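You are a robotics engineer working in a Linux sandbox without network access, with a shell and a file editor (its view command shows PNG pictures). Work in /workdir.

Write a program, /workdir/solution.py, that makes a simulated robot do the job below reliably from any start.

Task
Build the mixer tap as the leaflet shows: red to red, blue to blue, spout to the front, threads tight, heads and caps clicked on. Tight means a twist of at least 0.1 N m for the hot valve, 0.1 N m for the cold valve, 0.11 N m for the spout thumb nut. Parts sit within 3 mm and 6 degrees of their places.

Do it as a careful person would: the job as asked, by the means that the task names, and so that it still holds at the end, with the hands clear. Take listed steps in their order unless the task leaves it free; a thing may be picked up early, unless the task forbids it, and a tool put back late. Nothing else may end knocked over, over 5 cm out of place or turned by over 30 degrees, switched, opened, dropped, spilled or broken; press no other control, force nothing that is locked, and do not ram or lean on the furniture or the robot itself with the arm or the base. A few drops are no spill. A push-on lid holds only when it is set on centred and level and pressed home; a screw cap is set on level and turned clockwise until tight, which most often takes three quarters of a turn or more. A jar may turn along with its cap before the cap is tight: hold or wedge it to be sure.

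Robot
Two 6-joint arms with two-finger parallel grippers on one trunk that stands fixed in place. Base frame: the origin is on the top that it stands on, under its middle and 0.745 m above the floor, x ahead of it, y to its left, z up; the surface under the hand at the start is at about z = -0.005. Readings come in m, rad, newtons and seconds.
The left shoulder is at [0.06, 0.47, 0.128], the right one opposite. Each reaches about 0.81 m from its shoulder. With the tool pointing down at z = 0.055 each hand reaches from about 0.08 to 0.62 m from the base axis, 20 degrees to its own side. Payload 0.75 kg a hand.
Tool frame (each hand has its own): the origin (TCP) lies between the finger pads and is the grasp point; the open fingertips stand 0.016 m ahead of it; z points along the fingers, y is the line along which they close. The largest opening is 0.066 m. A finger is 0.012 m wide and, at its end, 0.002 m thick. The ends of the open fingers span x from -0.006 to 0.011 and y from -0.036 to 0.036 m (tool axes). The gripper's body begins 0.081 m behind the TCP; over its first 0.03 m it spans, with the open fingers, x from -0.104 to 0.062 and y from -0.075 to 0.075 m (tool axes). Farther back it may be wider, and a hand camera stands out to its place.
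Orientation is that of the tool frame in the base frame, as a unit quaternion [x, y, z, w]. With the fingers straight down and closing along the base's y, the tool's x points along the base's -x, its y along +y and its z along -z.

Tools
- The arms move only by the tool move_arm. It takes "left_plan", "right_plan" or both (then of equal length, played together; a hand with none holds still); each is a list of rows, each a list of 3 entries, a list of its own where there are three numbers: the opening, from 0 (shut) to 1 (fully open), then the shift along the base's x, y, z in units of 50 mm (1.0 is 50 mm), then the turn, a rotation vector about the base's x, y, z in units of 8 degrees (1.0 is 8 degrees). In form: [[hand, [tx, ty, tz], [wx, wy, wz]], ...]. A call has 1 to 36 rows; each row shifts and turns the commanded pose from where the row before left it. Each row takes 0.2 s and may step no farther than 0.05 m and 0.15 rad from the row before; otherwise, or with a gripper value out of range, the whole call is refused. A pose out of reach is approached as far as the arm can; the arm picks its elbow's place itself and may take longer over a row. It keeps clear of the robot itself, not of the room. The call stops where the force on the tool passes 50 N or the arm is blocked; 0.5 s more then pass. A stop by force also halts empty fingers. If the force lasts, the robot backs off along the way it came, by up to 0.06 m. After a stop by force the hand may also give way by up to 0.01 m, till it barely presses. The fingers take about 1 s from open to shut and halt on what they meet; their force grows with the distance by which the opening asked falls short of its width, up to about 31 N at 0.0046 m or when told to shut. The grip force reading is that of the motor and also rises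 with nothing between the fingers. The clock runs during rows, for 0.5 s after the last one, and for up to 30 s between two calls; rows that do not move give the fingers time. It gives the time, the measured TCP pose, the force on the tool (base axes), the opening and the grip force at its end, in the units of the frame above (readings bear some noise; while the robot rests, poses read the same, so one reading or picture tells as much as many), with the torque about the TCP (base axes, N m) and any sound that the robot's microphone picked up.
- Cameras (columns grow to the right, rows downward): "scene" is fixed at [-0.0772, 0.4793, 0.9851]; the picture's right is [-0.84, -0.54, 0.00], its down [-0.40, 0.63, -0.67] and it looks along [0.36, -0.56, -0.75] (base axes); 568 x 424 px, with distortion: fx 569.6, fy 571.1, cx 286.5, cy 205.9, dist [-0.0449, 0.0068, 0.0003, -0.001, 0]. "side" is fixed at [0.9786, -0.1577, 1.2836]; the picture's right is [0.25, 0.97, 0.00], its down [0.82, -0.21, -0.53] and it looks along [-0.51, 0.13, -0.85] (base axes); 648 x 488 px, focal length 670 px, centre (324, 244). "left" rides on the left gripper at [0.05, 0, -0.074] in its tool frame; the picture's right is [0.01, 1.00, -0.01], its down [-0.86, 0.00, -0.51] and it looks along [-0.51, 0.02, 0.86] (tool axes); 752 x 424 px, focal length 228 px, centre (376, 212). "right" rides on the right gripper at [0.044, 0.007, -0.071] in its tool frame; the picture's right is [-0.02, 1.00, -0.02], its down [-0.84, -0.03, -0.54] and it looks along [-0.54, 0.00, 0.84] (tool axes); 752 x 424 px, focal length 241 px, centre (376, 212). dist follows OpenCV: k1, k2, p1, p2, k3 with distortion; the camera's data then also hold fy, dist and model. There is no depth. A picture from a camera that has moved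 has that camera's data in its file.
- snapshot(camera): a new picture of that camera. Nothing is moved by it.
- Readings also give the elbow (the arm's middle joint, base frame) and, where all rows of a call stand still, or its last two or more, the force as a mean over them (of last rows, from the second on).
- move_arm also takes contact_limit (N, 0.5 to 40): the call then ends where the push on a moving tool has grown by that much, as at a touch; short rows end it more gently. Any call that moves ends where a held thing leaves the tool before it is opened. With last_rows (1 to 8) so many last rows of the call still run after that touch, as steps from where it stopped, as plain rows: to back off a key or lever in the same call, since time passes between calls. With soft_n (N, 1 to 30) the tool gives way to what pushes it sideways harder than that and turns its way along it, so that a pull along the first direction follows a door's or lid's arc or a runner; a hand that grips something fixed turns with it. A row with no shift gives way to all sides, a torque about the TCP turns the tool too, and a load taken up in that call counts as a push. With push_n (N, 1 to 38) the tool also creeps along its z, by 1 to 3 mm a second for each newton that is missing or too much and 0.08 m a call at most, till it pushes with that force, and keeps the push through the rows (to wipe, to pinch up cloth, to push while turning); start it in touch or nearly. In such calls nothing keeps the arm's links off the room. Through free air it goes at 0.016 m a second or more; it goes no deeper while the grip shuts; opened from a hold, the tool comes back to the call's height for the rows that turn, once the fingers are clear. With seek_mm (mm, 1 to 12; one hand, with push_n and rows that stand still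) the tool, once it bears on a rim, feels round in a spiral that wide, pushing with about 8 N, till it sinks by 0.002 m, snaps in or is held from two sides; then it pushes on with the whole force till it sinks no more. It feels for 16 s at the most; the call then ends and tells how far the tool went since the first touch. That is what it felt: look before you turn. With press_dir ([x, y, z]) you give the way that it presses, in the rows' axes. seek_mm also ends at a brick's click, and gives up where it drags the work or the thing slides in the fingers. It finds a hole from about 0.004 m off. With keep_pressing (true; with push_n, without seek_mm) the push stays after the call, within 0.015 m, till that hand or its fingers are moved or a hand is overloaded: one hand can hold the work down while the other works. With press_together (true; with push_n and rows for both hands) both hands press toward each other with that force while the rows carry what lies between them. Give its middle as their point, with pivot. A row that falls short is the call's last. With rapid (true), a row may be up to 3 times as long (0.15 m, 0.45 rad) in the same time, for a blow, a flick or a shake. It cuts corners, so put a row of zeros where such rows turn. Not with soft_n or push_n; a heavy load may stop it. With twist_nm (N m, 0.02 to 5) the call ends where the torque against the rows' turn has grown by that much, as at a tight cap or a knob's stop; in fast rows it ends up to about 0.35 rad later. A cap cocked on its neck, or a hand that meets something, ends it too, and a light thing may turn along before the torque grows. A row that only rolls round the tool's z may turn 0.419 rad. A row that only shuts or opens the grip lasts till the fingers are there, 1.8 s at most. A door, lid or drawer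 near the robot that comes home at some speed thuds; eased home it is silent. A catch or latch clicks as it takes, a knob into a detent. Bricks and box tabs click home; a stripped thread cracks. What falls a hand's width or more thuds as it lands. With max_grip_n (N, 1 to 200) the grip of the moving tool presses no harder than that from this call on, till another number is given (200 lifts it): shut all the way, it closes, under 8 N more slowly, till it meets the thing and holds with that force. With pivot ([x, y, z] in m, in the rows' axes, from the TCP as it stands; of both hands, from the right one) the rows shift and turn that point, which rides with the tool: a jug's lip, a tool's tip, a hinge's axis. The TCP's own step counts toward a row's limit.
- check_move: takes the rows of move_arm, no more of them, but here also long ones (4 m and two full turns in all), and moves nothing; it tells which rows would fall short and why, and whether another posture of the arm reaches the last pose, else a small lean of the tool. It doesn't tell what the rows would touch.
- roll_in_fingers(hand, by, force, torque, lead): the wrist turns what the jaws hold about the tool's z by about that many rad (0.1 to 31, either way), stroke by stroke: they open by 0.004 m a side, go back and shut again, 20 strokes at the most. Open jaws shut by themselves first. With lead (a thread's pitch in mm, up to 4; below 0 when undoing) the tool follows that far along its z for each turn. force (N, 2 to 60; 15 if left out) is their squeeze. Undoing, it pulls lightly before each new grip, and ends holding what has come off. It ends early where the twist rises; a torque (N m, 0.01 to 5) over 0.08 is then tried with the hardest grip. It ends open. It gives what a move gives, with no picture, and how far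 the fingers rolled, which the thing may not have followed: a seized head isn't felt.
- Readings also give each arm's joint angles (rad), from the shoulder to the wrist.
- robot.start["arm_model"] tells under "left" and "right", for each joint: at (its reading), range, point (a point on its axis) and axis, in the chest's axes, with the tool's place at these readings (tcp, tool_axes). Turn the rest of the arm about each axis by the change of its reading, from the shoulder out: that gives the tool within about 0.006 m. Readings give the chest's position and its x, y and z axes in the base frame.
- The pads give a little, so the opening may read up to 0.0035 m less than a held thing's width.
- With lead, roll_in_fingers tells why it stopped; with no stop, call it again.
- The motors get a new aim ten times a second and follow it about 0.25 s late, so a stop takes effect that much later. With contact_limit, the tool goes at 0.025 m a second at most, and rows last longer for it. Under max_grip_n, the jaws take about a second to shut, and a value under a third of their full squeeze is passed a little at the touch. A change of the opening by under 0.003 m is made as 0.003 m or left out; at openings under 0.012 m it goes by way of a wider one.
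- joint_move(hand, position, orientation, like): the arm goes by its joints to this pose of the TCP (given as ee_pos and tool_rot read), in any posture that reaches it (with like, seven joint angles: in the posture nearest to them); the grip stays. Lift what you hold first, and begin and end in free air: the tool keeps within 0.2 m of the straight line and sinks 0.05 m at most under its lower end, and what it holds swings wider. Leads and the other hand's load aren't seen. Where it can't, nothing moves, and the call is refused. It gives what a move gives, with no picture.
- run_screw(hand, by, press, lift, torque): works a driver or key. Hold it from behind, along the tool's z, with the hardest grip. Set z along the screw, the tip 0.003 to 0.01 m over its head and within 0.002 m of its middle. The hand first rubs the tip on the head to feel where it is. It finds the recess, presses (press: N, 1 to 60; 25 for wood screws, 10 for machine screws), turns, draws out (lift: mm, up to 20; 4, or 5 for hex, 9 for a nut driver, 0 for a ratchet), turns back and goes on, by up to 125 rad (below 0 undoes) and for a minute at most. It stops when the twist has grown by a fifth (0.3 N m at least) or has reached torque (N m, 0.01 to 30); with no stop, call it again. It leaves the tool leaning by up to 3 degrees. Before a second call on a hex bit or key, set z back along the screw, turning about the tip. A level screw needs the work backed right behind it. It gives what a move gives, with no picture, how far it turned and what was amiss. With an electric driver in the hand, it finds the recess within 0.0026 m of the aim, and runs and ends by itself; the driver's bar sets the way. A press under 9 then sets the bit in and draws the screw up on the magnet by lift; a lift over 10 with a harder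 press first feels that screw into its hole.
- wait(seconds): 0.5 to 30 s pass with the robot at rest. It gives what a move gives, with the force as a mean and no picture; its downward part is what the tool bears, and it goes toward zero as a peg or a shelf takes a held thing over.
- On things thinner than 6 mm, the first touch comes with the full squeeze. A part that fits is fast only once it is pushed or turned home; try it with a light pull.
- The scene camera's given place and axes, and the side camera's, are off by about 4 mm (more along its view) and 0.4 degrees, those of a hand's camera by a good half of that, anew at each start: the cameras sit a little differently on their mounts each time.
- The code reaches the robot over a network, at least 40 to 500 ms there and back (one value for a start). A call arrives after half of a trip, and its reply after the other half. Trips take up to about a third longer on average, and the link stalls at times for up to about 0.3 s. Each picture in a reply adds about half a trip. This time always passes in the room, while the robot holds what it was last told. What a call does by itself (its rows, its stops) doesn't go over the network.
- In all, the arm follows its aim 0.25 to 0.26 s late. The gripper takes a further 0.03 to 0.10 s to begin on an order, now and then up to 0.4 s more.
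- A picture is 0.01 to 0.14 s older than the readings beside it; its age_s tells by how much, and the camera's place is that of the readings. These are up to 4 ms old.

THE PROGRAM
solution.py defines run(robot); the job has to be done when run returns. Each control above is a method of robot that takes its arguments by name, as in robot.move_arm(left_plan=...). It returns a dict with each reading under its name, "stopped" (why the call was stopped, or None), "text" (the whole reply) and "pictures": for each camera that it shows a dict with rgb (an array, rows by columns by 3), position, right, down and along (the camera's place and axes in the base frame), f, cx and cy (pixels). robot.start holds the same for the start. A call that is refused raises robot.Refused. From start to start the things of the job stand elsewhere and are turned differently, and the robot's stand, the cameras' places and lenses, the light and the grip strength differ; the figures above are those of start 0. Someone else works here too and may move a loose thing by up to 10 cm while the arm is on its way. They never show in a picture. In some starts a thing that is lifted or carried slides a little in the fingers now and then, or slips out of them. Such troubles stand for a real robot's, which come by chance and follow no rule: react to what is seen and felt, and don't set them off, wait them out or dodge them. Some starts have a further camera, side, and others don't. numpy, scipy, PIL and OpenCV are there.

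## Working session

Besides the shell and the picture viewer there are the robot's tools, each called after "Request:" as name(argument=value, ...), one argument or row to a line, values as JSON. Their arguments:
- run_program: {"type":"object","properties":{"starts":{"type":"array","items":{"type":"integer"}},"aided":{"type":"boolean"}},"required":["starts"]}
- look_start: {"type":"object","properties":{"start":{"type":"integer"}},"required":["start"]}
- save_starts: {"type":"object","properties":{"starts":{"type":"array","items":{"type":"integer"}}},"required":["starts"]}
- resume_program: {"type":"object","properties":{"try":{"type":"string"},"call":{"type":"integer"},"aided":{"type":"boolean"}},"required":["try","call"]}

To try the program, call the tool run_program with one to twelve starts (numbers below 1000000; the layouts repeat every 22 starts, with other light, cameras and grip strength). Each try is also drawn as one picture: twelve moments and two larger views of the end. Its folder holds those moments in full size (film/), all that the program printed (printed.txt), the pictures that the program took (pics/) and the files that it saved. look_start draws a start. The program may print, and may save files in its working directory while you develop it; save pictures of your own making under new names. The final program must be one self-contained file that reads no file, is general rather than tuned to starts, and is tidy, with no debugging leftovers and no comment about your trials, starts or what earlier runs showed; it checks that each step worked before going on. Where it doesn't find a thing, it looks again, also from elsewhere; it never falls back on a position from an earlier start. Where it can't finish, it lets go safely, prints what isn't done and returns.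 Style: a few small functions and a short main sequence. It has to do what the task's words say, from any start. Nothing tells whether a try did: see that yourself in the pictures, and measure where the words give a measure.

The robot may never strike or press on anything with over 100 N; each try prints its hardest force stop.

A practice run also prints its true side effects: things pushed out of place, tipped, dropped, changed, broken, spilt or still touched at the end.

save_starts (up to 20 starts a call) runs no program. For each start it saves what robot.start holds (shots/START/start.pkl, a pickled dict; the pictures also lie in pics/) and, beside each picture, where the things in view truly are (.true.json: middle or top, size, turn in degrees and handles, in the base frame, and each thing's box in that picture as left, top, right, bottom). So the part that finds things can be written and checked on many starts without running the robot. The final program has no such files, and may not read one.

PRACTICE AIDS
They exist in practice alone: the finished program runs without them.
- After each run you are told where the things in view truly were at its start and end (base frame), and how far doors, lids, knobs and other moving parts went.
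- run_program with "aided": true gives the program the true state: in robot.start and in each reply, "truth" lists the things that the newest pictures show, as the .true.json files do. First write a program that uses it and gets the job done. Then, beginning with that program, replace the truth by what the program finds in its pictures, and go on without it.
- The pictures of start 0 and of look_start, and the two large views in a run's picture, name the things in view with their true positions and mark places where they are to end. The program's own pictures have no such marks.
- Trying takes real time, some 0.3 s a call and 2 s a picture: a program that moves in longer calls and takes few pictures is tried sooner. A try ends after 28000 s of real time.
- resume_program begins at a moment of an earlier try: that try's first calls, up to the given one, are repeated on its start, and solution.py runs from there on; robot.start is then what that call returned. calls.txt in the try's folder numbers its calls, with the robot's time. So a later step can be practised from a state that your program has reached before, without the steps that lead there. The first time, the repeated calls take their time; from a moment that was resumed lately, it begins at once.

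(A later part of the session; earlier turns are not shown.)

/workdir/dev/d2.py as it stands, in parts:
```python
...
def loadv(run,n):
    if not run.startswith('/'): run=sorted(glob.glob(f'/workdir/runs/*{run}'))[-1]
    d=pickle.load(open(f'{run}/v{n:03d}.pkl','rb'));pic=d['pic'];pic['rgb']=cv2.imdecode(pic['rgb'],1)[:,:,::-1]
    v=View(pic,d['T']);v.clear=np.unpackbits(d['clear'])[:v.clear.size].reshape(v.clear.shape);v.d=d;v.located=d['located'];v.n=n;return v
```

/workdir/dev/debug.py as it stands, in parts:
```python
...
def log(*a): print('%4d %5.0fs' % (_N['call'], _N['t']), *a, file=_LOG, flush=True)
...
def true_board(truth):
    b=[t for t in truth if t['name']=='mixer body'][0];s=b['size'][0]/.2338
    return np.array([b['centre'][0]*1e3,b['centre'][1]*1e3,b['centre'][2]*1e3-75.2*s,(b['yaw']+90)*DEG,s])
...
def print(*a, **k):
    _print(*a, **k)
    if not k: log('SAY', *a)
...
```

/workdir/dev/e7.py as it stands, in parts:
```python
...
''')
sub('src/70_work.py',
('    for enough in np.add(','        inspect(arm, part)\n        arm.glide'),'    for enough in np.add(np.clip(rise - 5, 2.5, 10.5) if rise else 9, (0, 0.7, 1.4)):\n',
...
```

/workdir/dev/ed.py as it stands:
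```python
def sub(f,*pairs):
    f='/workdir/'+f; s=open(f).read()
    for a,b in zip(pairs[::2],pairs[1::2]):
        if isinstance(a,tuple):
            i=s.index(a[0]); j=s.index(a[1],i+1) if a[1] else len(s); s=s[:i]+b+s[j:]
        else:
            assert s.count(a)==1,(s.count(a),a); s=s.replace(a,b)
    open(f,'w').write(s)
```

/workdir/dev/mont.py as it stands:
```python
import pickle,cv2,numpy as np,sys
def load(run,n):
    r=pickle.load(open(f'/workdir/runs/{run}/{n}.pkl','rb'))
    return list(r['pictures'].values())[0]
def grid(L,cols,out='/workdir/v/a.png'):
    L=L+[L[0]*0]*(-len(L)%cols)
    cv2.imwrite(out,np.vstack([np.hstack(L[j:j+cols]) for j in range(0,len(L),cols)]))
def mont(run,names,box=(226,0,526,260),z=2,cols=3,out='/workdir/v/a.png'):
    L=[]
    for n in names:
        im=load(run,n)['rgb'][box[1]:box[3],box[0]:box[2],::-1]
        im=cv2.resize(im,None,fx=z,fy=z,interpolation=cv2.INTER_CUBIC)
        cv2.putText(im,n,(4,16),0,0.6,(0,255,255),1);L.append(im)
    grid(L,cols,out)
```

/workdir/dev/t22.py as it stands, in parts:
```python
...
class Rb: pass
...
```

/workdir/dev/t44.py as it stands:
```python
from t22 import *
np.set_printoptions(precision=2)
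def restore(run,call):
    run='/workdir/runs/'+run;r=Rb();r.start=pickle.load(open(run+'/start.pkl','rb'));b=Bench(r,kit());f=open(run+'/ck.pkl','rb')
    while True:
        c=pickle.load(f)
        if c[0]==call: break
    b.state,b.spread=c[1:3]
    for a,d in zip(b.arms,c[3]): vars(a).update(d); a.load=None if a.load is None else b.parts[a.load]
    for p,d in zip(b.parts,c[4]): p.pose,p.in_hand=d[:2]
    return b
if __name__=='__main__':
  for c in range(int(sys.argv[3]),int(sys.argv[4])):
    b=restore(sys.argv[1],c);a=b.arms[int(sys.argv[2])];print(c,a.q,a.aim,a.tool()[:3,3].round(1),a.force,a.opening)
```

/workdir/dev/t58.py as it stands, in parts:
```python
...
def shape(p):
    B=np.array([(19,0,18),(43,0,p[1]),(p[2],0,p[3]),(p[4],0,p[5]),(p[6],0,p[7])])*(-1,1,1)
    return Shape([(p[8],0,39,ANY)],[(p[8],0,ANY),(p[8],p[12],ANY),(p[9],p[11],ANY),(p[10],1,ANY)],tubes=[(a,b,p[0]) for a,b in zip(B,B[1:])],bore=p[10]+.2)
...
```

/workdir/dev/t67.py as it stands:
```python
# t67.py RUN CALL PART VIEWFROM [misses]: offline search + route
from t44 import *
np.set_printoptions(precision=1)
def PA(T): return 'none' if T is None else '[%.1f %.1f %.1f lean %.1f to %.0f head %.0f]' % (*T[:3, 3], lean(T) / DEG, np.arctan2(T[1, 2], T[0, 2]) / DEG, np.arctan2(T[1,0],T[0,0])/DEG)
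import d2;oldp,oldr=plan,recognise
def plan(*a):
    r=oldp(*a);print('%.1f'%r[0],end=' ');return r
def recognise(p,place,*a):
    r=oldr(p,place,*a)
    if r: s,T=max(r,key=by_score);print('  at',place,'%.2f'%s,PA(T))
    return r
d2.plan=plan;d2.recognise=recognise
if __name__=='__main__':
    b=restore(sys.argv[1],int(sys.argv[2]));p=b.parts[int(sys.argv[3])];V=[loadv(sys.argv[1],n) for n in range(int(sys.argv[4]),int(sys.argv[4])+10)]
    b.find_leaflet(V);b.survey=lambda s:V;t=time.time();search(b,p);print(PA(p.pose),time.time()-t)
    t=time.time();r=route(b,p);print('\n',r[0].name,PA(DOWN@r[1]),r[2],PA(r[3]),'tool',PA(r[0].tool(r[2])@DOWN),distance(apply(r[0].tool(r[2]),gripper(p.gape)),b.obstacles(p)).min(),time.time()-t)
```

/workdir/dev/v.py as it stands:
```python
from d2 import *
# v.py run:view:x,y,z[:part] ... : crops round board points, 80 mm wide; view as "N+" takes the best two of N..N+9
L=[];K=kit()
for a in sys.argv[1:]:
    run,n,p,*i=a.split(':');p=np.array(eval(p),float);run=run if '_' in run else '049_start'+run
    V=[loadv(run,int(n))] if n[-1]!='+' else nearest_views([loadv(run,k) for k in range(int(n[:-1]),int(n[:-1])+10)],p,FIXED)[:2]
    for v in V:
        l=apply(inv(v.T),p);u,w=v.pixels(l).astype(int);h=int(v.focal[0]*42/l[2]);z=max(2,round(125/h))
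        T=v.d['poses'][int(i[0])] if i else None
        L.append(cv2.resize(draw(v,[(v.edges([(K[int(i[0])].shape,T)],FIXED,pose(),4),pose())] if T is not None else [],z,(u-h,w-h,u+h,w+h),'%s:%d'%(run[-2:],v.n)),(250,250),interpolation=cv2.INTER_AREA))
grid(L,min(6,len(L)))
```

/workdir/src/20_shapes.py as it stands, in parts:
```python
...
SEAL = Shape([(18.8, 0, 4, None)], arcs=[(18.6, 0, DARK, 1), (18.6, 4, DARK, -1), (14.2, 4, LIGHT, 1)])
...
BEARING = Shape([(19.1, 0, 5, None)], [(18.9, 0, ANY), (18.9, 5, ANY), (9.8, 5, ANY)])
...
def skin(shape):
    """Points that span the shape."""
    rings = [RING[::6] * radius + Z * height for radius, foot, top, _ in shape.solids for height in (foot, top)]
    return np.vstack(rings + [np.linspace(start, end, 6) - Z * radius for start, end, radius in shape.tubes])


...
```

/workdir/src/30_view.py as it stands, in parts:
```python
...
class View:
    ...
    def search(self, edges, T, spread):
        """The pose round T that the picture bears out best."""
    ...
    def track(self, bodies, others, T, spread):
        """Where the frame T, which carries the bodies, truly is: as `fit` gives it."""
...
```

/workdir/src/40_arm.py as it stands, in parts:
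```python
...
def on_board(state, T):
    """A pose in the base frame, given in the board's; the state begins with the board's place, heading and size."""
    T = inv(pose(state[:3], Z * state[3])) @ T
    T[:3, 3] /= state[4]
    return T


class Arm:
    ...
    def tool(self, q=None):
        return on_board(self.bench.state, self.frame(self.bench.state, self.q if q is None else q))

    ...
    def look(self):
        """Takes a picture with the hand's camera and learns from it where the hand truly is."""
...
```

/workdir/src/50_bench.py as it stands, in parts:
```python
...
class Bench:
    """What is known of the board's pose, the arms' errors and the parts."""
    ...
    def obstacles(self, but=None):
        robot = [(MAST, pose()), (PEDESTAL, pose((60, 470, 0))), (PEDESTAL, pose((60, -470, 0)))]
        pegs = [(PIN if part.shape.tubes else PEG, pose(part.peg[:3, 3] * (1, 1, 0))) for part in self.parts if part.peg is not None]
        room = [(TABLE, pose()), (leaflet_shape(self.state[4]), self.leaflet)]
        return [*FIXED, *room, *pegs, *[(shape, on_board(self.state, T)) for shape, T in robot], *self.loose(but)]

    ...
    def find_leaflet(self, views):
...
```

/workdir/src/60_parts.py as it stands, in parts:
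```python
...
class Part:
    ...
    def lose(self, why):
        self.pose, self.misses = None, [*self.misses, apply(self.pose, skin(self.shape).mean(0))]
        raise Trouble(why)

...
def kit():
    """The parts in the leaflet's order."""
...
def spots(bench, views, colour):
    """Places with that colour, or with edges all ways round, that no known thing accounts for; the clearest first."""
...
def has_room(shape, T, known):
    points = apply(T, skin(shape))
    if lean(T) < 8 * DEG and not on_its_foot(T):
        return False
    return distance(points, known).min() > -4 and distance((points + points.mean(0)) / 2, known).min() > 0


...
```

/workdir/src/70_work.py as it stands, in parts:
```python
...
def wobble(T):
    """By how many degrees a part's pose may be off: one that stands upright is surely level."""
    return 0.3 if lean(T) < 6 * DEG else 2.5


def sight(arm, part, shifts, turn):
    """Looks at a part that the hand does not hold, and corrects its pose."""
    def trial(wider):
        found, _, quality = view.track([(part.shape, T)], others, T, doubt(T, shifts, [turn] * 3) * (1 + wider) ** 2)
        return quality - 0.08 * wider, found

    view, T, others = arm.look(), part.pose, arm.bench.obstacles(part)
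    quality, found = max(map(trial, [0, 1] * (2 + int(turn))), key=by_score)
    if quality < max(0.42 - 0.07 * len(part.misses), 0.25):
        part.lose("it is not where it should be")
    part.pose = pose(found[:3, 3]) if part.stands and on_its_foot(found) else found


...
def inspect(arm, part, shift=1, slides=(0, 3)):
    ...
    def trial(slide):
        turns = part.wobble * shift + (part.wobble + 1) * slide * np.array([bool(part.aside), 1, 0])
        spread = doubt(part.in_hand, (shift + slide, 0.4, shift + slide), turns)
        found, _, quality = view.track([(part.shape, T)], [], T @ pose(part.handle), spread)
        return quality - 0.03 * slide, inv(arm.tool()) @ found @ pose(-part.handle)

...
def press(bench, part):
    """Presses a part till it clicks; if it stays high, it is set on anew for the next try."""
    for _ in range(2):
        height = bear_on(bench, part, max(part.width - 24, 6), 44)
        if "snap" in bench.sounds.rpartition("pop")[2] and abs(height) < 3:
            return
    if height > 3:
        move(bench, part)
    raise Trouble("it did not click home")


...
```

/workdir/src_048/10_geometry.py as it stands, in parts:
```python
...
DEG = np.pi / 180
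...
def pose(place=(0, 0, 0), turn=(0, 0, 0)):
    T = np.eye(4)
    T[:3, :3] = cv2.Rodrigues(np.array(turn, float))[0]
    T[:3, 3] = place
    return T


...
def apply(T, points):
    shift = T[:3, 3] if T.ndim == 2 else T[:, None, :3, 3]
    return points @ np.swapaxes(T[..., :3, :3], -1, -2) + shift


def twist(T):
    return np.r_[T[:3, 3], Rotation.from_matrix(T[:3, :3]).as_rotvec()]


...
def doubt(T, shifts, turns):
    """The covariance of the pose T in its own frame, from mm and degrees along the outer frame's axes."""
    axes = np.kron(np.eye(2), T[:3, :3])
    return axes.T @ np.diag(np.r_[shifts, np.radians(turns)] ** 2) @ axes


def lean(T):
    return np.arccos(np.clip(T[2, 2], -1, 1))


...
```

```bash
cd /workdir && cat dev/d2.py dev/t22.py | head -80; grep -E "sight|inspect" runs/048_start23/log.txt | head -12; ls -la runs/048_start23/ck.pkl
```

```text
import sys,pickle,glob,json,time
for f in sorted(glob.glob('/workdir/src/[1-9]*.py')): exec(compile(open(f).read(),f,'exec'))
from mont import grid
np.set_printoptions(precision=2,suppress=True,linewidth=200)
def draw(v,sets,z=2,box=None,text=''):
    im=cv2.resize(v.rgb[:,:,::-1].clip(0,255).astype(np.uint8),None,fx=z,fy=z,interpolation=cv2.INTER_CUBIC)
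    for (e,T),col in zip(sets,[(0,255,0),(255,0,255),(255,255,0),(0,255,255)]*9):
        for u,w in (v.project(e,T)[0]+.5)*z-.5: cv2.circle(im,(int(u*8),int(w*8)),6,col,-1,cv2.LINE_AA,3)
    if box: im=np.pad(im,((600,600),(600,600),(0,0)))[600+box[1]*z:600+box[3]*z,600+box[0]*z:600+box[2]*z].copy()
    cv2.putText(im,text,(4,14),0,0.5,(0,255,255),1)
    return im
def true_board(truth):
    b=[t for t in truth if t['name']=='mixer body'][0];s=b['size'][0]/.2338
    return np.array([b['centre'][0]*1e3,b['centre'][1]*1e3,b['centre'][2]*1e3-75.2*s,(b['yaw']+90)*DEG,s])
def loadv(run,n):
    if not run.startswith('/'): run=sorted(glob.glob(f'/workdir/runs/*{run}'))[-1]
    d=pickle.load(open(f'{run}/v{n:03d}.pkl','rb'));pic=d['pic'];pic['rgb']=cv2.imdecode(pic['rgb'],1)[:,:,::-1]
    v=View(pic,d['T']);v.clear=np.unpackbits(d['clear'])[:v.clear.size].reshape(v.clear.shape);v.d=d;v.located=d['located'];v.n=n;return v
from d2 import *
np.set_printoptions(precision=0)
class Rb: pass
def offline(run,ns):
    r=Rb();r.start=pickle.load(open(run+'/start.pkl','rb'));b=Bench(r,kit());V=[loadv(run,n) for n in ns];b.state=V[-1].d['state'];return b,V
if __name__=='__main__':
  seen=set()
  for run in sorted(glob.glob('/workdir/runs/*'))[::-1]:
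    s=run.split('start')[1]
    if s in seen or not glob.glob(run+'/v008.pkl') or not glob.glob(run+'/start.pkl'): continue
    try: b,V=offline(run,range(1,9))
    except Exception as e: continue
    if not V[-1].d['truth'] or V[-1].d['tool'][2,3]<150: continue
    seen.add(s)
    for p in b.parts: p.pose=p.peg
    tr={}
    for v in V:
        try: tb=true_board(v.d['truth'])
        except IndexError: pass
    for v in V:
        for t in v.d['truth']:
            c=on_board(tb,pose(np.array(t['centre'])*1e3))[:3,3]
            if t['name'].split()[-1] in('shroud','valve','head','cap','nut'): tr[t['name']+('+' if 'shroud' in t['name'] and c[1]>0 else '')]=c
    P=spots(b,V);out=[]
    for n,c in sorted(tr.items()):
        d=norm(P[:,:2]-c[:2],axis=1);out.append('%d:%.0f'%(d.argmin(),d.min()) if d.min()<22 else 'MISS '+n)
    print(s,len(P),*out)
  44    86s   sight [-100.0 100.0 8.0 lean 0.0 to 0] -> [-100.3 100.1 9.1 lean 0.0 to -64] q 0.74 hot seal
  46    88s   sight [-100.3 100.1 9.1 lean 0.0 to -64] -> [-100.5 100.1 9.1 lean 0.0 to -60] q 0.76 hot seal
  62   108s   sight [-104.6 105.1 11.4 lean 32.2 to 119] -> [-104.0 106.8 10.2 lean 33.2 to 126] q 0.94 hot seal
  70   121s   sight [-104.0 106.8 10.2 lean 33.2 to 126] -> [-105.0 105.9 10.7 lean 32.7 to 127] q 0.88 hot seal
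  72   124s   sight [-105.0 105.9 10.7 lean 32.7 to 127] -> [-105.2 106.0 11.0 lean 32.5 to 126] q 0.85 hot seal
  80   134s   inspect [-2.1 14.7 -2.5 lean 21.4 to 90] -> [-2.6 14.3 -2.6 lean 21.5 to 94] q 0.84 0.83 open 4.9 at [-105.0 104.8 54.5 lean 33.0 to 128]
  84   139s   inspect [-2.6 14.3 -2.6 lean 21.5 to 94] -> [-2.8 14.7 -1.2 lean 18.3 to 93] q 0.80 0.80 open 4.9 at [1.0 89.1 132.6 lean 3.0 to -21]
  89   144s   inspect [-2.8 14.7 -1.2 lean 18.3 to 93] -> [-2.8 14.7 -1.1 lean 18.2 to 92] q 0.71 0.70 open 4.9 at [-0.5 89.1 104.4 lean 0.3 to 57]
 107   166s   sight [0.2 90.7 100.1 lean 1.1 to -110] -> [0.6 89.4 98.1 lean 1.5 to 160] q 0.64 hot seal
 158   233s   sight [-100.0 -100.0 8.0 lean 0.0 to 0] -> [-100.3 -101.1 9.0 lean 0.0 to -137] q 0.75 cold seal
 160   235s   sight [-100.3 -101.1 9.0 lean 0.0 to -137] -> [-100.4 -100.9 9.3 lean 0.0 to 50] q 0.79 cold seal
 176   255s   sight [-103.8 -102.8 10.8 lean 31.9 to -135] -> [-106.0 -106.3 12.3 lean 51.3 to -146] q 0.87 cold seal
-rw-r--r-- 1 agent agent 29090992 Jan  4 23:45 runs/048_start23/ck.pkl
```

```bash
cd /workdir/dev && cat > t70.py <<'E'
# replays sights with all trials kept
from t44 import *
import re
def allck(run):
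    f=open(run+'/ck.pkl','rb');C={}
    try:
        while True:
            c=pickle.load(f);C[c[0]]=c
    except Exception: return C
def setb(b,c):
    b.state,b.spread=c[1:3]
    for a,d in zip(b.arms,c[3]): vars(a).update(d); a.load=None if a.load is None else b.parts[a.load]
    for p,d in zip(b.parts,c[4]): p.pose,p.in_hand=d[:2]
def mid(p): s=skin(p.shape);return Z*(s[:,2].max()+s[:,2].min())/2
if __name__=='__main__':
  out=[]
  for run in sorted(sum((glob.glob('/workdir/runs/'+a+'*') for a in sys.argv[2:]),[])):
    C=allck(run);r=Rb();r.start=pickle.load(open(run+'/start.pkl','rb'));b=Bench(r,kit());tb=None;prev=[]
    for l in open(run+'/log.txt'):
        w=l.split()
        if len(w)<4: continue
        if w[2]=='look': n=int(w[3])
        if w[2]=='sight':
            setb(b,C[int(w[0])-1]);p=[p for p in b.parts if l.strip().endswith(p.name)][0];v=loadv(run,n);T=p.pose
            pv=[x for x in prev if x not in('look','!','REFUSED')]
            kind='first' if pv[-1]=='PLAN' else 'second' if pv[-1]=='sight' and pv[-2]=='PLAN' else 'letgo' if pv[-1]=='grip' and pv[-2] in('sink','FEEL') else 'other'
            try: tb=true_board(v.d['truth'])
            except Exception: pass
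            c=[(on_board(tb,pose(np.array(t['centre'])*1e3))[:3,3],t['tilt']) for t in v.d['truth'] if t['name'].endswith(p.name.split()[-1]) and (not p.colour or t['name'][:3]==p.name[:3])]
            c=min(c,key=lambda c:norm(c[0]-T[:3,3])) if c else (np.full(3,999.),0)
            if kind!='other':
                shifts,turn={'first':((4,4,1),wobble(T)),'second':((1.5,1.5,.7),wobble(T)/2),'letgo':((2,2,3),3)}[kind];S=doubt(T,shifts,[turn]*3);tr=[];o=b.obstacles(p)
                for wider in [0,1]*(2+int(turn))+[-.6]*2:
                    f,_,q=v.track([(p.shape,T)],o,T,S*(1+wider)**2);e=twist(inv(T)@f);tr.append((wider,q,(e@inv(S)@e)**.5,f))
                out.append(dict(run=run[-11:],n=n,part=b.parts.index(p),kind=kind,T=T,true=c,trials=tr))
        prev.append(w[2])
  pickle.dump(out,open(sys.argv[1],'wb'))
E
export OMP_NUM_THREADS=1 OPENBLAS_NUM_THREADS=1; (time python t70.py s1.pkl 047 048) 2>&1 | tail -5 & (time python t70.py s2.pkl 049 045 046 044 043) 2>&1 | tail -5; wait
```

```text
real	3m24.037s
user	3m15.527s
sys	0m4.288s

real	7m25.247s
user	7m13.377s
sys	0m6.361s
```

```bash
cd /workdir/dev && cat > t71.py <<'E'
from t70 import *
K=kit();D=pickle.load(open('s1.pkl','rb'))+pickle.load(open('s2.pkl','rb'))
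def err(d,T): return norm((apply(T,mid(K[d['part']]))-d['true'][0])[:2])
D=[d for d in D if d['part']!=11 and err(d,d['T'])<12]
rules={'old':lambda w,q,m:q-.08*w if w>=0 else -9,'m.01':lambda w,q,m:q-.08*w-.01*m if w>=0 else -9,'m.03':lambda w,q,m:q-.03*m if w>=0 else -9,'m.03n':lambda w,q,m:q-.03*m,'m.06n':lambda w,q,m:q-.06*m,'m.1n':lambda w,q,m:q-.1*m,'w.08n':lambda w,q,m:q-.08*w}
for kind in('first','second','letgo'):
  for parts in((0,1),(2,3),(4,5),(6,7),(8,9),(10,),(12,)):
    S=[d for d in D if d['kind']==kind and d['part'] in parts];e0=np.array([err(d,d['T']) for d in S]);o='%s %-6s n=%3d prior %.1f %.1f |'%(kind[:3],K[parts[0]].name.split()[-1][:6],len(S),np.median(e0),e0.max())
    for k,f in rules.items():
        e=np.array([err(d,max(d['trials'],key=lambda t:f(*t[:3]))[3]) for d in S]);o+=' %s %.1f %d %.1f|'%(k,np.median(e),(e>2.5).sum(),e.max())
    print(o)
E
python t71.py
```

```text
fir seal   n= 82 prior 1.5 8.9 | old 1.0 6 33.0| m.01 1.0 6 33.0| m.03 1.1 6 33.0| m.03n 1.1 6 15.1| m.06n 1.0 6 15.1| m.1n 1.0 6 15.1| w.08n 1.0 6 33.0|
fir valve  n= 78 prior 2.0 10.8 | old 1.8 20 14.2| m.01 1.8 20 14.2| m.03 1.8 23 14.2| m.03n 1.8 23 14.2| m.06n 1.8 24 14.2| m.1n 1.8 22 14.2| w.08n 1.8 21 14.2|
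fir shroud n= 70 prior 1.4 3.9 | old 1.4 12 5.6| m.01 1.4 11 5.6| m.03 1.4 12 5.6| m.03n 1.3 10 4.6| m.06n 1.3 10 4.6| m.1n 1.3 10 4.6| w.08n 1.3 10 4.6|
fir head   n= 82 prior 1.5 11.8 | old 1.6 19 9.3| m.01 1.6 19 9.3| m.03 1.6 19 10.5| m.03n 1.6 18 10.5| m.06n 1.6 19 11.0| m.1n 1.5 18 11.0| w.08n 1.6 18 9.3|
fir cap    n= 67 prior 1.0 9.9 | old 0.9 4 4.4| m.01 0.9 4 4.4| m.03 1.0 4 4.4| m.03n 1.0 4 4.5| m.06n 1.0 4 4.5| m.1n 0.9 4 4.5| w.08n 1.0 4 4.5|
fir bearin n= 33 prior 1.4 3.4 | old 1.5 7 3.5| m.01 1.5 7 3.5| m.03 1.5 7 3.5| m.03n 1.5 7 3.5| m.06n 1.5 6 3.5| m.1n 1.5 4 3.5| w.08n 1.5 5 3.5|
fir nut    n= 28 prior 1.8 4.8 | old 2.0 10 5.9| m.01 2.0 10 5.9| m.03 2.0 10 5.9| m.03n 2.0 9 5.9| m.06n 2.0 9 5.9| m.1n 2.0 9 5.9| w.08n 2.0 9 5.8|
sec seal   n= 77 prior 1.0 2.5 | old 1.0 1 2.7| m.01 1.0 1 2.7| m.03 1.0 1 2.7| m.03n 1.0 1 2.7| m.06n 1.0 1 2.7| m.1n 1.0 1 2.7| w.08n 1.0 1 2.7|
sec valve  n= 75 prior 1.7 9.3 | old 1.8 24 12.2| m.01 1.8 24 12.2| m.03 1.8 24 12.2| m.03n 1.8 24 12.2| m.06n 1.8 24 12.2| m.1n 1.8 25 12.2| w.08n 1.8 24 11.8|
sec shroud n= 70 prior 1.4 5.1 | old 1.5 10 4.8| m.01 1.5 10 4.8| m.03 1.5 10 4.8| m.03n 1.5 11 4.8| m.06n 1.6 12 4.8| m.1n 1.6 12 4.8| w.08n 1.5 11 4.8|
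sec head   n= 82 prior 1.6 9.3 | old 1.6 18 11.5| m.01 1.6 18 11.5| m.03 1.6 18 11.5| m.03n 1.6 18 11.5| m.06n 1.6 18 11.5| m.1n 1.6 18 11.5| w.08n 1.6 18 11.4|
sec cap    n= 68 prior 1.0 4.2 | old 1.0 7 5.3| m.01 1.0 7 5.3| m.03 1.0 7 5.3| m.03n 1.0 7 5.3| m.06n 1.0 6 5.3| m.1n 1.0 6 5.0| w.08n 1.0 6 5.0|
sec bearin n= 33 prior 1.5 3.5 | old 1.5 6 3.7| m.01 1.5 6 3.7| m.03 1.5 7 3.7| m.03n 1.5 7 3.6| m.06n 1.5 6 3.6| m.1n 1.5 6 3.6| w.08n 1.5 6 3.6|
sec nut    n= 30 prior 2.0 5.9 | old 2.0 11 6.7| m.01 2.0 11 6.7| m.03 2.0 11 6.7| m.03n 2.0 11 6.5| m.06n 2.0 11 6.5| m.1n 2.0 12 6.5| w.08n 2.0 11 6.5|
let seal   n= 66 prior 1.0 9.2 | old 1.2 5 10.1| m.01 1.2 5 10.1| m.03 1.2 5 10.1| m.03n 1.1 5 9.8| m.06n 1.2 4 9.8| m.1n 1.2 5 9.8| w.08n 1.1 5 9.8|
let valve  n= 69 prior 0.9 11.1 | old 0.8 2 7.0| m.01 0.8 2 7.0| m.03 0.8 2 7.0| m.03n 0.8 2 7.0| m.06n 0.8 2 7.0| m.1n 0.8 3 11.7| w.08n 0.8 2 7.0|
let shroud n= 64 prior 0.8 2.4 | old 0.8 0 2.2| m.01 0.7 0 2.2| m.03 0.8 0 2.3| m.03n 0.8 0 2.3| m.06n 0.8 0 2.3| m.1n 0.8 0 2.3| w.08n 0.7 0 2.0|
let head   n= 70 prior 1.1 10.0 | old 1.2 5 9.5| m.01 1.2 5 9.5| m.03 1.2 4 9.4| m.03n 1.2 4 9.4| m.06n 1.1 4 9.4| m.1n 1.0 6 9.4| w.08n 1.0 5 9.4|
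let cap    n= 63 prior 0.9 10.6 | old 1.2 2 5.0| m.01 1.2 2 5.0| m.03 1.5 3 5.1| m.03n 1.5 3 5.1| m.06n 1.4 3 4.6| m.1n 1.3 2 4.6| w.08n 1.2 1 5.0|
let bearin n= 31 prior 0.8 1.9 | old 1.1 0 2.2| m.01 1.1 0 2.2| m.03 1.2 0 2.1| m.03n 1.2 0 2.1| m.06n 1.2 0 2.2| m.1n 1.2 0 2.2| w.08n 1.2 0 2.2|
let nut    n= 27 prior 0.4 3.4 | old 0.5 5 5.0| m.01 0.5 5 5.0| m.03 0.5 5 5.0| m.03n 0.4 2 3.1| m.06n 0.4 2 3.1| m.1n 0.4 2 3.1| w.08n 0.4 2 3.1|
```

```bash
cd /workdir/dev && cat > t72.py <<'E'
from t70 import *
np.set_printoptions(precision=2)
K=kit();D=pickle.load(open('s1.pkl','rb'))+pickle.load(open('s2.pkl','rb'))
def err(d,T): return norm((apply(T,mid(K[d['part']]))-d['true'][0])[:2])
f=lambda w,q,m:q-.03*m
for kind in('first','second','letgo'):
  for parts in((0,1),(2,3),(4,5),(6,7),(8,9),(10,),(11,),(12,)):
    S=[d for d in D if d['kind']==kind and d['part'] in parts];g=[];b=[]
    for d in S:
        t=max(d['trials'],key=lambda t:f(*t[:3]));ok=err(d,t[3])<7 or parts==(11,)
        (g if ok else b).append(f(*t[:3]))
    print(kind[:3],K[parts[0]].name.split()[-1][:6],'good',np.sort(g)[:6],'med %.2f'%np.median(g),'bad',np.sort(b)[::-1][:10])
for d in D:
    if d['part']==12 and d['kind']=='letgo':
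        t=max(d['trials'],key=lambda t:f(*t[:3]))
        if err(d,t[3])>1.5: print(d['run'],d['n'],d['true'],d['T'][:3,3],t[3][:3,3],t[:3])
E
python t72.py
```

```text
fir seal good [0.29 0.64 0.77 0.78 0.78 0.79] med 0.85 bad [0.86 0.83 0.52 0.43 0.39 0.37 0.33 0.3  0.3  0.29]
fir valve good [0.16 0.3  0.32 0.33 0.36 0.37] med 0.59 bad [0.6  0.59 0.59 0.57 0.55 0.5  0.33 0.26 0.24 0.24]
fir shroud good [0.31 0.56 0.57 0.59 0.59 0.6 ] med 0.71 bad [0.81 0.7  0.61 0.48 0.45 0.39 0.33 0.01 0.01]
fir head good [0.3  0.3  0.4  0.48 0.48 0.48] med 0.68 bad [0.65 0.63 0.63 0.57 0.54 0.45 0.41 0.39 0.39 0.38]
fir cap good [0.45 0.52 0.58 0.63 0.64 0.68] med 0.82 bad [0.84 0.08]
fir bearin good [0.67 0.68 0.69 0.69 0.7  0.7 ] med 0.75 bad [0.72]
fir spout good [0.12 0.15 0.15 0.16 0.18 0.19] med 0.53 bad []
fir nut good [0.41 0.43 0.49 0.51 0.52 0.52] med 0.57 bad [0.52 0.47 0.47 0.46 0.41 0.38 0.36 0.34 0.32 0.28]
sec seal good [0.68 0.75 0.76 0.77 0.78 0.78] med 0.83 bad [0.89 0.77 0.38 0.34 0.34 0.32 0.32 0.32 0.31 0.28]
sec valve good [0.44 0.44 0.46 0.47 0.48 0.48] med 0.58 bad [0.62 0.58 0.57 0.55 0.51 0.5  0.29 0.21]
sec shroud good [0.26 0.41 0.58 0.59 0.6  0.61] med 0.71 bad [0.69 0.66 0.64 0.61 0.48 0.42]
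sec head good [0.43 0.53 0.54 0.54 0.55 0.55] med 0.65 bad [0.72 0.64 0.59 0.58 0.35 0.33 0.32 0.32 0.3  0.3 ]
sec cap good [0.41 0.48 0.55 0.57 0.62 0.64] med 0.81 bad [0.82]
sec bearin good [0.63 0.65 0.66 0.66 0.67 0.67] med 0.71 bad [0.69]
sec spout good [0.14 0.18 0.19 0.2  0.22 0.25] med 0.57 bad []
sec nut good [0.44 0.46 0.48 0.49 0.51 0.51] med 0.57 bad [0.5  0.5  0.49 0.44 0.39 0.37 0.32 0.31 0.28 0.26]
let seal good [0.54 0.55 0.56 0.57 0.62 0.63] med 0.75 bad [0.42]
let valve good [0.42 0.42 0.44 0.53 0.56 0.56] med 0.65 bad []
let shroud good [0.6  0.64 0.65 0.66 0.66 0.67] med 0.74 bad [0.69 0.65 0.64 0.56 0.43 0.34 0.26]
let head good [0.29 0.54 0.61 0.62 0.62 0.62] med 0.72 bad [0.74 0.63 0.62 0.57 0.49 0.4 ]
let cap good [0.7  0.72 0.75 0.77 0.78 0.79] med 0.84 bad []
let bearin good [0.67 0.68 0.68 0.72 0.73 0.75] med 0.79 bad [0.77]
let spout good [0.26 0.27 0.34 0.36 0.42 0.53] med 0.69 bad []
let nut good [0.5  0.52 0.54 0.55 0.56 0.56] med 0.59 bad [0.4]
047_start32 136 (array([  0.  ,   0.  , 150.52]), 0) [  0.31  -0.29 141.48] [ -1.39  -2.29 142.91] (0, np.float64(0.5692700167142791), np.float64(1.7291532639655773))
044_start13 152 (array([  37.03, -260.45,    9.01]), 0) [  40.42 -260.18    0.71] [  40.14 -260.41    0.23] (-0.6, np.float64(0.7641901506493302), np.float64(0.2391485364479455))
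049_start48 354 (array([-932.78,  -74.53, -752.33]), 111) [ -0.15   0.59 141.79] [ -3.88  -2.9  130.12] (1, np.float64(0.5517615107772987), np.float64(5.212131590433053))
```

```bash
cd /workdir/dev && python - <<'E'
from ed import sub
sub('src/70_work.py',('    def trial(wider):','    if quality < max(0.42'),'''    def trial(wider):
        found, _, quality = view.track([(part.shape, T)], others, T, spread * wider ** 2)
        strayed = twist(inv(T) @ found)
        return quality - 0.03 * (strayed @ inv(spread) @ strayed) ** 0.5, found

    view, T, others, spread = arm.look(), part.pose, arm.bench.obstacles(part), doubt(part.pose, shifts, [turn] * 3)
    quality, found = max(map(trial, [0.4, 1, 2] * (2 + int(turn))), key=by_score)
''','max(0.42 - 0.07 * len(part.misses), 0.25)','max(0.4 - 0.07 * len(part.misses), 0.25)',
'return quality - 0.03 * slide, inv(arm.tool()) @ found @ pose(-part.handle)',
'return quality - 0.02 * slide - 0.012 * norm(found[:3, 3] - apply(T, part.handle)), inv(arm.tool()) @ found @ pose(-part.handle)',
'''        if "snap" in bench.sounds.rpartition("pop")[2] and abs(height) < 3:
            return
''','''        if height < -4:
            part.lose("it is not on its seat")
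        if "snap" in bench.sounds.rpartition("pop")[2] and height < 3:
            return
''')
E
grep -h PRESS ../runs/04[4-9]*/log.txt | grep -E "head|cap" | awk '{print $6}' | sort -n | tr '\n' ' ' | cut -c1-200; echo
cat > t73.py <<'E'
# rank of the true spot in the recorded searches
from t70 import *
np.set_printoptions(precision=0);cases=pickle.load(open('cases.pkl','rb'));_C={}
def case(k,j=0):
    c=cases[k];run='/workdir/runs/'+c['run'];call,n=c['searches'][j]
    if run not in _C: _C.clear();_C[run]=allck(run)
    r=Rb();r.start=pickle.load(open(run+'/start.pkl','rb'));b=Bench(r,kit());setb(b,_C[run][call-1]);p=b.parts[c['part']];p.pose=None
    for q in b.parts:
        if q.pose is not None and np.allclose(q.pose,q.seat): q.pose=q.seat
    V=[v for v in (loadv(run,m) for m in range(n-9,n+1)) if v.located];b.find_leaflet(V);return c,b,p,V
if __name__=='__main__':
  for k,c in enumerate(cases):
    if not c['truth']: continue
    c,b,p,V=case(k);P=spots(b,V,p.colour);d=norm(P[:,:2]-c['truth'][0][:2],axis=1)
    print(k,c['run'][9:],p.name,*c['truth'],'n',len(P),'rank',d.argmin() if d.min()<25 else '--','%.0f'%d.min(),end='\n' if k%2 else '  ||  ')
E
time python t73.py
```

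```text
-32.3 -32.2 -31.9 -31.5 -1.3 -1.2 -0.9 -0.7 -0.6 -0.6 -0.5 -0.5 -0.4 -0.4 -0.4 -0.4 -0.3 -0.3 -0.3 -0.3 -0.3 -0.3 -0.3 -0.3 -0.3 -0.3 -0.3 -0.2 -0.2 -0.2 -0.1 -0.1 -0.1 -0.1 -0.1 -0.1 -0.1 -0.1 -0.0 -

0 20 cold head [169.  47.   4.] 0 n 16 rank 0 2  ||  1 22 hot seal [-144.   98.   -2.] 26 n 16 rank 1 7
2 22 hot valve [166. 193.  10.] 62 n 16 rank 0 12  ||  3 25 cold valve [ 156. -254.    9.] 62 n 16 rank 0 6
4 26 hot head [-12. 183.  17.] 0 n 16 rank 0 3  ||  5 27 cold seal [ -2. -83.  97.] 15 n 16 rank -- 55
6 27 hot valve [-50. 167.  12.] 105 n 16 rank 0 12  ||  7 39 cold cap [-102.   -5.    8.] 0 n 16 rank 0 3
8 42 spout [143.  89.   9.] 90 n 16 rank -- 34  ||  9 47 hot valve [-141.  176.    4.] 91 n 16 rank 0 16
10 48 hot seal [ 3. 93. 98.] 11 n 16 rank -- 51  ||  11 48 cold seal [-88. -86.  12.] 30 n 16 rank 0 3
12 48 cold seal [-88. -87.  12.] 30 n 16 rank 0 4  ||  13 48 cold seal [-88. -87.  12.] 30 n 16 rank 0 8
14 48 cold seal [-54. -85.  20.] 90 n 16 rank 0 5  ||  15 48 hot valve [-127.  241.   13.] 105 n 16 rank 0 16
16 48 cold valve [ -57. -648.    1.] 105 n 16 rank -- 326  ||  17 48 hot head [245. 432.  13.] 90 n 16 rank -- 29
18 48 hot cap [-61.  13.   9.] 0 n 16 rank 0 2  ||  19 48 bearing [ -51. -261.   11.] 0 n 16 rank -- 77
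20 48 thumb nut [-111. -344.   -3.] 0 n 16 rank 1 5  ||  21 48 thumb nut [-2005.  -181.  -753.] 90 n 16 rank -- 1793
22 48 thumb nut [-2025.   -66.  -753.] 90 n 16 rank -- 1798  ||  23 49 hot seal [-116.   95.   11.] 30 n 16 rank 0 7
24 49 hot seal [-129.   75.   19.] 90 n 16 rank 3 11  ||  25 49 hot seal [-129.   75.   19.] 90 n 16 rank 2 6
26 49 hot seal [-127.   77.   19.] 90 n 16 rank 2 4  ||  27 49 cold valve [  0. -90. 117.] 0 n 16 rank -- 94
28 49 hot shroud [ 22. 147.  11.] 0 n 16 rank 0 3  ||  29 49 cold head [ 280. -280.    4.] 180 n 16 rank 0 5
30 49 cold head [ 61. -88.  20.] 22 n 16 rank 0 8  ||  31 49 hot cap [-78.  37.   7.] 0 n 16 rank 0 2
32 49 bearing [ -23. -219.    2.] 0 n 16 rank 0 5  ||  33 49 spout [ -75. -225.   21.] 171 n 16 rank -- 36
34 50 hot seal [88. 31. 18.] 104 n 16 rank 9 18  ||  35 50 hot seal [90. 29. 18.] 110 n 16 rank 7 18
36 50 hot valve [-170.  237.    1.] 105 n 16 rank 0 19  ||  37 50 hot shroud [-66. 236.  21.] 90 n 16 rank 1 12
38 50 hot shroud [-62. 236.  21.] 90 n 16 rank 1 6  ||  39 50 hot shroud [  33. -207.   11.] 0 n 16 rank -- 70
40 50 hot shroud [-49. 247.  21.] 90 n 16 rank 0 8  ||  48 51 hot seal [-55.  96.   2.] 0 n 16 rank 0 9  ||  49 51 cold shroud [   8. -341.   -1.] 0 n 16 rank 0 8
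50 51 hot head [ 71. 110.  16.] 0 n 16 rank 0 4  ||  53 51 cold head [  60. -239.   16.] 180 n 16 rank 0 1
54 51 hot cap [-151.   16.   -1.] 90 n 16 rank 0 1  ||  55 51 spout [ 22. 249.  20.] 170 n 16 rank -- 77
56 51 spout [51. 47. 99.] 178 n 16 rank -- 140  ||  57 52 cold seal [-392. -296.  -10.] 180 n 16 rank -- 189
58 52 cold seal [-392. -296.  -10.] 180 n 16 rank -- 201  ||  59 52 cold seal [-392. -296.  -10.] 180 n 16 rank -- 261
60 52 hot shroud [ -8. 172.  11.] 0 n 16 rank 0 3  ||  61 52 cold head [ 72. 160.  16.] 0 n 16 rank 0 3
62 52 cold head [ 65. 163.  16.] 0 n 16 rank 0 3  ||  63 52 spout [156. -10.   9.] 138 n 16 rank -- 69
64 53 hot seal [-100.  102.   13.] 15 n 16 rank -- 50  ||  65 53 cold seal [  1. -90.  98.] 5 n 16 rank -- 66
66 53 hot valve [-63. 212.  21.] 62 n 16 rank 0 8  ||  67 53 cold valve [  55. -299.   13.] 105 n 16 rank 0 16
68 53 hot head [-51. 275.  16.] 0 n 16 rank 0 5  ||  69 53 cold head [101. 181.  16.] 0 n 16 rank 0 2
70 53 cold cap [ -1. -90. 157.] 0 n 16 rank -- 97  ||  
real	4m48.219s
user	4m46.632s
sys	0m1.595s
```

```bash
cd /workdir/dev && cat > t74.py <<'E'
# t74.py cases...: offline search, best true and best false fit
from t73 import *
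import d2,os
from t67 import PA,oldr,oldp
d2.plan=oldp;F=[]
def rec(p,place,*a):
    r=oldr(p,place,*a);F.extend(r);return r
d2.recognise=rec
def cached(k,j=0):
    f='/tmp/leaf%d.pkl'%k;old=Bench.find_leaflet
    if os.path.exists(f): Bench.find_leaflet=lambda b,V:setattr(b,'leaflet',pickle.load(open(f,'rb')))
    r=case(k,j);Bench.find_leaflet=old;pickle.dump(r[1].leaflet,open(f,'wb'));return r
def ctr(p,T): return apply(T,np.array([-70,0,31.]) if p.shape.tubes else mid(p))
cases[43]['truth']=(np.array([-14,-216,16.]),180)
for k in(51,52): cases[k]['truth']=(np.array([-258,-97,4.]),180)
if __name__=='__main__':
  for k in map(int,sys.argv[1:]):
    c,b,p,V=cached(k);b.survey=lambda s:V;F.clear();t=time.time()
    try: search(b,p)
    except Trouble as e: print(e)
    known=b.obstacles(p)
    def right(T):
        a=lean(T)/DEG;t=c['truth'][1]
        return norm(ctr(p,T)-c['truth'][0])<(25 if p.shape.tubes else 17) and (abs(a-t)<20 or p.shape in(SEAL,BEARING) and abs(180-a-t)<20)
    def show(L): 
        if not L: return '-'
        s,T=max(L,key=by_score);return '%.2f %s %.0f%s'%(s,ctr(p,T),lean(T)/DEG,'' if has_room(p.shape,T,known) else ' noroom')
    print(k,p.name,*c['truth'],'OK ' if p.pose is not None and right(p.pose) else 'BAD','true',show([f for f in F if right(f[1])]),'false',show([f for f in F if not right(f[1]) and (has_room(p.shape,f[1],known) or f[1] is p.pose)]),'%.0fs'%(time.time()-t),flush=True)
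E
sed -i 's/p.shape in(SEAL,BEARING)/(p.shape is SEAL or p.shape is BEARING)/' t74.py
cat > two.sh <<'E'
#!/bin/bash
# two.sh script args... : splits the args over two processes
export OMP_NUM_THREADS=1 OPENBLAS_NUM_THREADS=1; s=$1; shift; n=$(( ($#+1)/2 ))
python $s ${@:1:$n} > /tmp/o1 2>&1 & python $s ${@:$((n+1))} > /tmp/o2 2>&1; wait; cat /tmp/o1 /tmp/o2
E
chmod +x two.sh; time ./two.sh t74.py 1 5 10 11 14 23 24 34 48 64 65 19 32 20
```

```text
1 hot seal [-144.2   97.8   -2.1] 26 OK  true 0.92 [-143.8   98.5   -1.2] 28 false 0.36 [160.3 182.6  -1.5] 36 7s
5 cold seal [ -2.5 -83.4  96.8] 15 OK  true 0.56 [ -1.5 -84.2  98.1] 12 noroom false 0.39 [-54.2  46.8  11.7] 33 7s
10 hot seal [ 3.4 93.3 97.8] 11 OK  true 0.69 [ 3.9 93.5 97.8] 9 noroom false - 8s
11 cold seal [-88.3 -86.3  11.6] 30 BAD true 0.93 [-88.  -87.2  11.4] 30 noroom false 0.27 [-98.2 -99.    9.7] 0 noroom 7s
14 cold seal [-54.2 -84.6  19.8] 90 BAD true - false 0.44 [-54.1 -84.6  19.5] 16 7s
23 hot seal [-115.8   94.7   11.3] 30 BAD true 0.87 [-116.8   94.8   10.6] 31 noroom false 0.25 [-99.1 102.2  14.8] 26 noroom 7s
24 hot seal [-128.7   75.2   18.6] 90 BAD true - false 0.33 [-99.8  98.7  10.1] 0 noroom 7s
34 hot seal [87.9 31.1 18.5] 104 BAD true - false 0.34 [-98.8 101.5   7.7] 0 noroom 8s
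48 hot seal [-55.4  96.2   1.8] 0 OK  true 0.81 [-54.7  95.7   1.7] 0 false 0.71 [-55.3  97.6   8.7] 34 7s
64 hot seal [-100.   102.2   13.1] 15 OK  true 0.95 [-102.1  101.8   13.2] 19 noroom false - 7s
65 cold seal [  0.5 -89.5  98.4] 5 OK  true 0.79 [  0.  -89.9  97.8] 6 noroom false - 7s
19 bearing [ -50.7 -261.4   10.6] 0 OK  true 0.98 [ -50.1 -262.9   10.5] 0 noroom false 0.48 [ -88.8 -337.1   -1. ] 34 6s
32 bearing [ -22.7 -219.4    2.1] 0 OK  true 0.98 [ -25.1 -220.5    2.5] 0 false 0.70 [ -25.7 -221.2    8.2] 31 7s
20 thumb nut [-111.4 -343.8   -2.7] 0 OK  true 0.53 [-111.9 -345.6   -2.5] 0 false 0.46 [ -51.1 -105.7   17.3] 43 10s
real	0m58.551s
user	1m51.946s
sys	0m1.969s
```

```bash
cd /workdir/dev && python - <<'E'
import pickle,os
C=pickle.load(open('cases.pkl','rb'))
a=' '.join('%s:%d+:%d,%d,%d'%(C[k]['run'],C[k]['searches'][0][1]-9,*C[k]['truth'][0]) for k in (1,11,14,23,24,34))
os.system('python v.py '+a)
E
```

```text
(no output)
```

View /workdir/v/a.png

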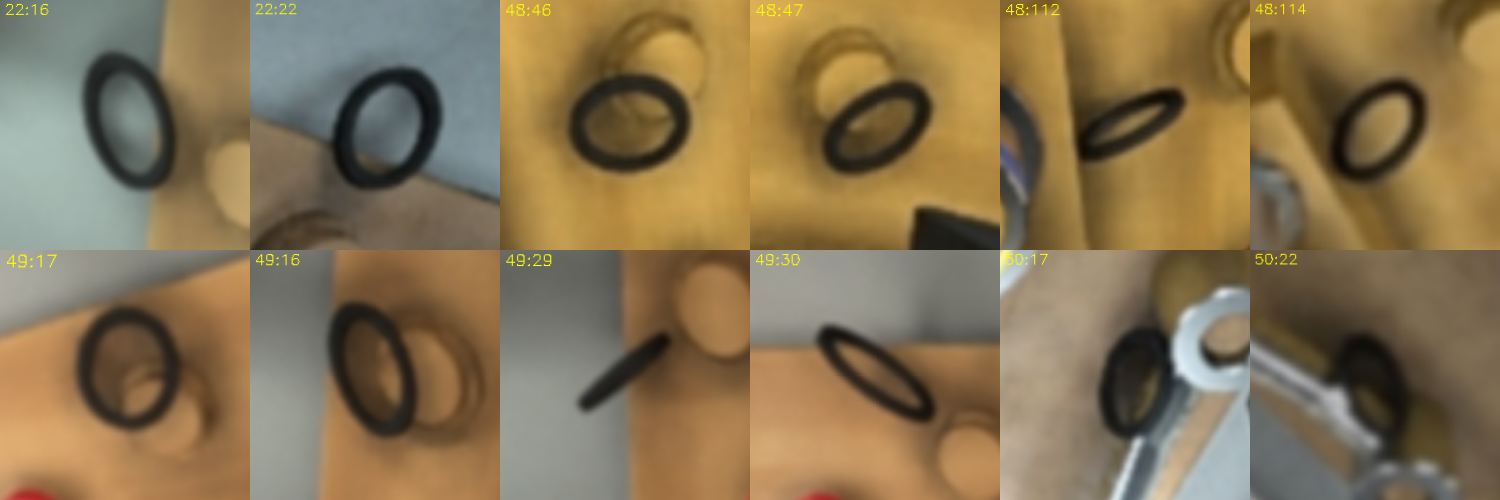

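```bash
cd /workdir/dev && time ./two.sh t74.py 0 17 29 30 43 51 53 37 38 40 54 7 8 33 55 63 28 49; python - <<'E'
import pickle,os
C=pickle.load(open('cases.pkl','rb'))
C[43]['truth']=([-14,-216,16.],180);C[51]['truth']=([-258,-97,4.],180)
a=' '.join('%s:%d+:%d,%d,%d'%(C[k]['run'],C[k]['searches'][0][1]-9,*C[k]['truth'][0]) for k in (0,29,43,51,53,69,37,40,49))
os.system('python v.py '+a)
E
```

```text
0 cold head [169.4  46.8   4.3] 0 OK  true 0.77 [171.7  45.4   4.1] 0 false 0.51 [171.8  49.8   4.9] 32 9s
17 hot head [245.2 431.7  12.6] 90 OK  true 0.62 [246.6 436.8  11.7] 87 false 0.17 [ -6.1 106.1 142.4] 17 11s
29 cold head [ 280.1 -280.1    4.1] 180 BAD true - false 0.62 [ 280.1 -284.7    1.7] 0 9s
30 cold head [ 60.8 -87.5  19.6] 22 OK  true 0.68 [ 60.3 -88.3  18.9] 21 false 0.55 [ 62.1 -87.8  17.2] 0 10s
43 cold head [ -14. -216.   16.] 180 BAD true - false 0.67 [ -14.3 -216.4   16.7] 19 10s
51 cold head [-258.  -97.    4.] 180 BAD true - false 0.59 [-256.2  -92.5    1.5] 0 16s
53 cold head [  59.6 -238.9   15.5] 180 BAD true - false 0.62 [  58.9 -239.6   16.7] 19 10s
37 hot shroud [-65.8 235.5  21.4] 90 BAD true - false 0.63 [152.1 165.4   6.9] 20 12s
38 hot shroud [-61.8 235.7  21.4] 90 BAD true 0.45 [-62.1 235.   21.5] 90 false 0.64 [165.4 255.1   2. ] 0 11s
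40 hot shroud [-48.8 247.1  21.4] 90 OK  true 0.44 [-49.2 246.   21.9] 88 false 0.35 [-52.9 251.   13.2] 0 11s
54 hot cap [-150.8   16.1   -1.1] 90 BAD true - false 0.71 [-152.6   15.7   -1.7] 63 10s
7 cold cap [-101.6   -5.3    7.5] 0 OK  true 0.82 [-103.2   -5.6    7.2] 0 false 0.78 [-102.3   -5.8    7.4] 20 8s
8 spout [142.6  88.9   9.1] 90 BAD true 0.44 [142.7  99.6   0.6] 94 noroom false 0.45 [176.   99.6  10.6] 82 31s
33 spout [ -75.2 -224.5   20.6] 171 BAD true - false 0.47 [ -33.1 -292.8   10. ] 94 29s
55 spout [ 21.7 248.5  20.4] 170 BAD true - false 0.51 [126.3 198.2  13.6] 17 27s
63 spout [155.9 -10.1   9.4] 138 BAD true - false 0.34 [-244.5 -524.    18.1] 11 25s
28 hot shroud [ 21.6 147.3  11.3] 0 OK  true 0.74 [ 22.8 146.9  11. ] 0 false 0.58 [ 22.8 146.6  10.3] 179 9s
49 cold shroud [   8.4 -341.5   -1.1] 0 OK  true 0.71 [   8.8 -342.9   -1. ] 0 false 0.54 [  11.1 -342.1    7.8] 32 10s
real	2m48.130s
user	4m28.406s
sys	0m2.502s
```

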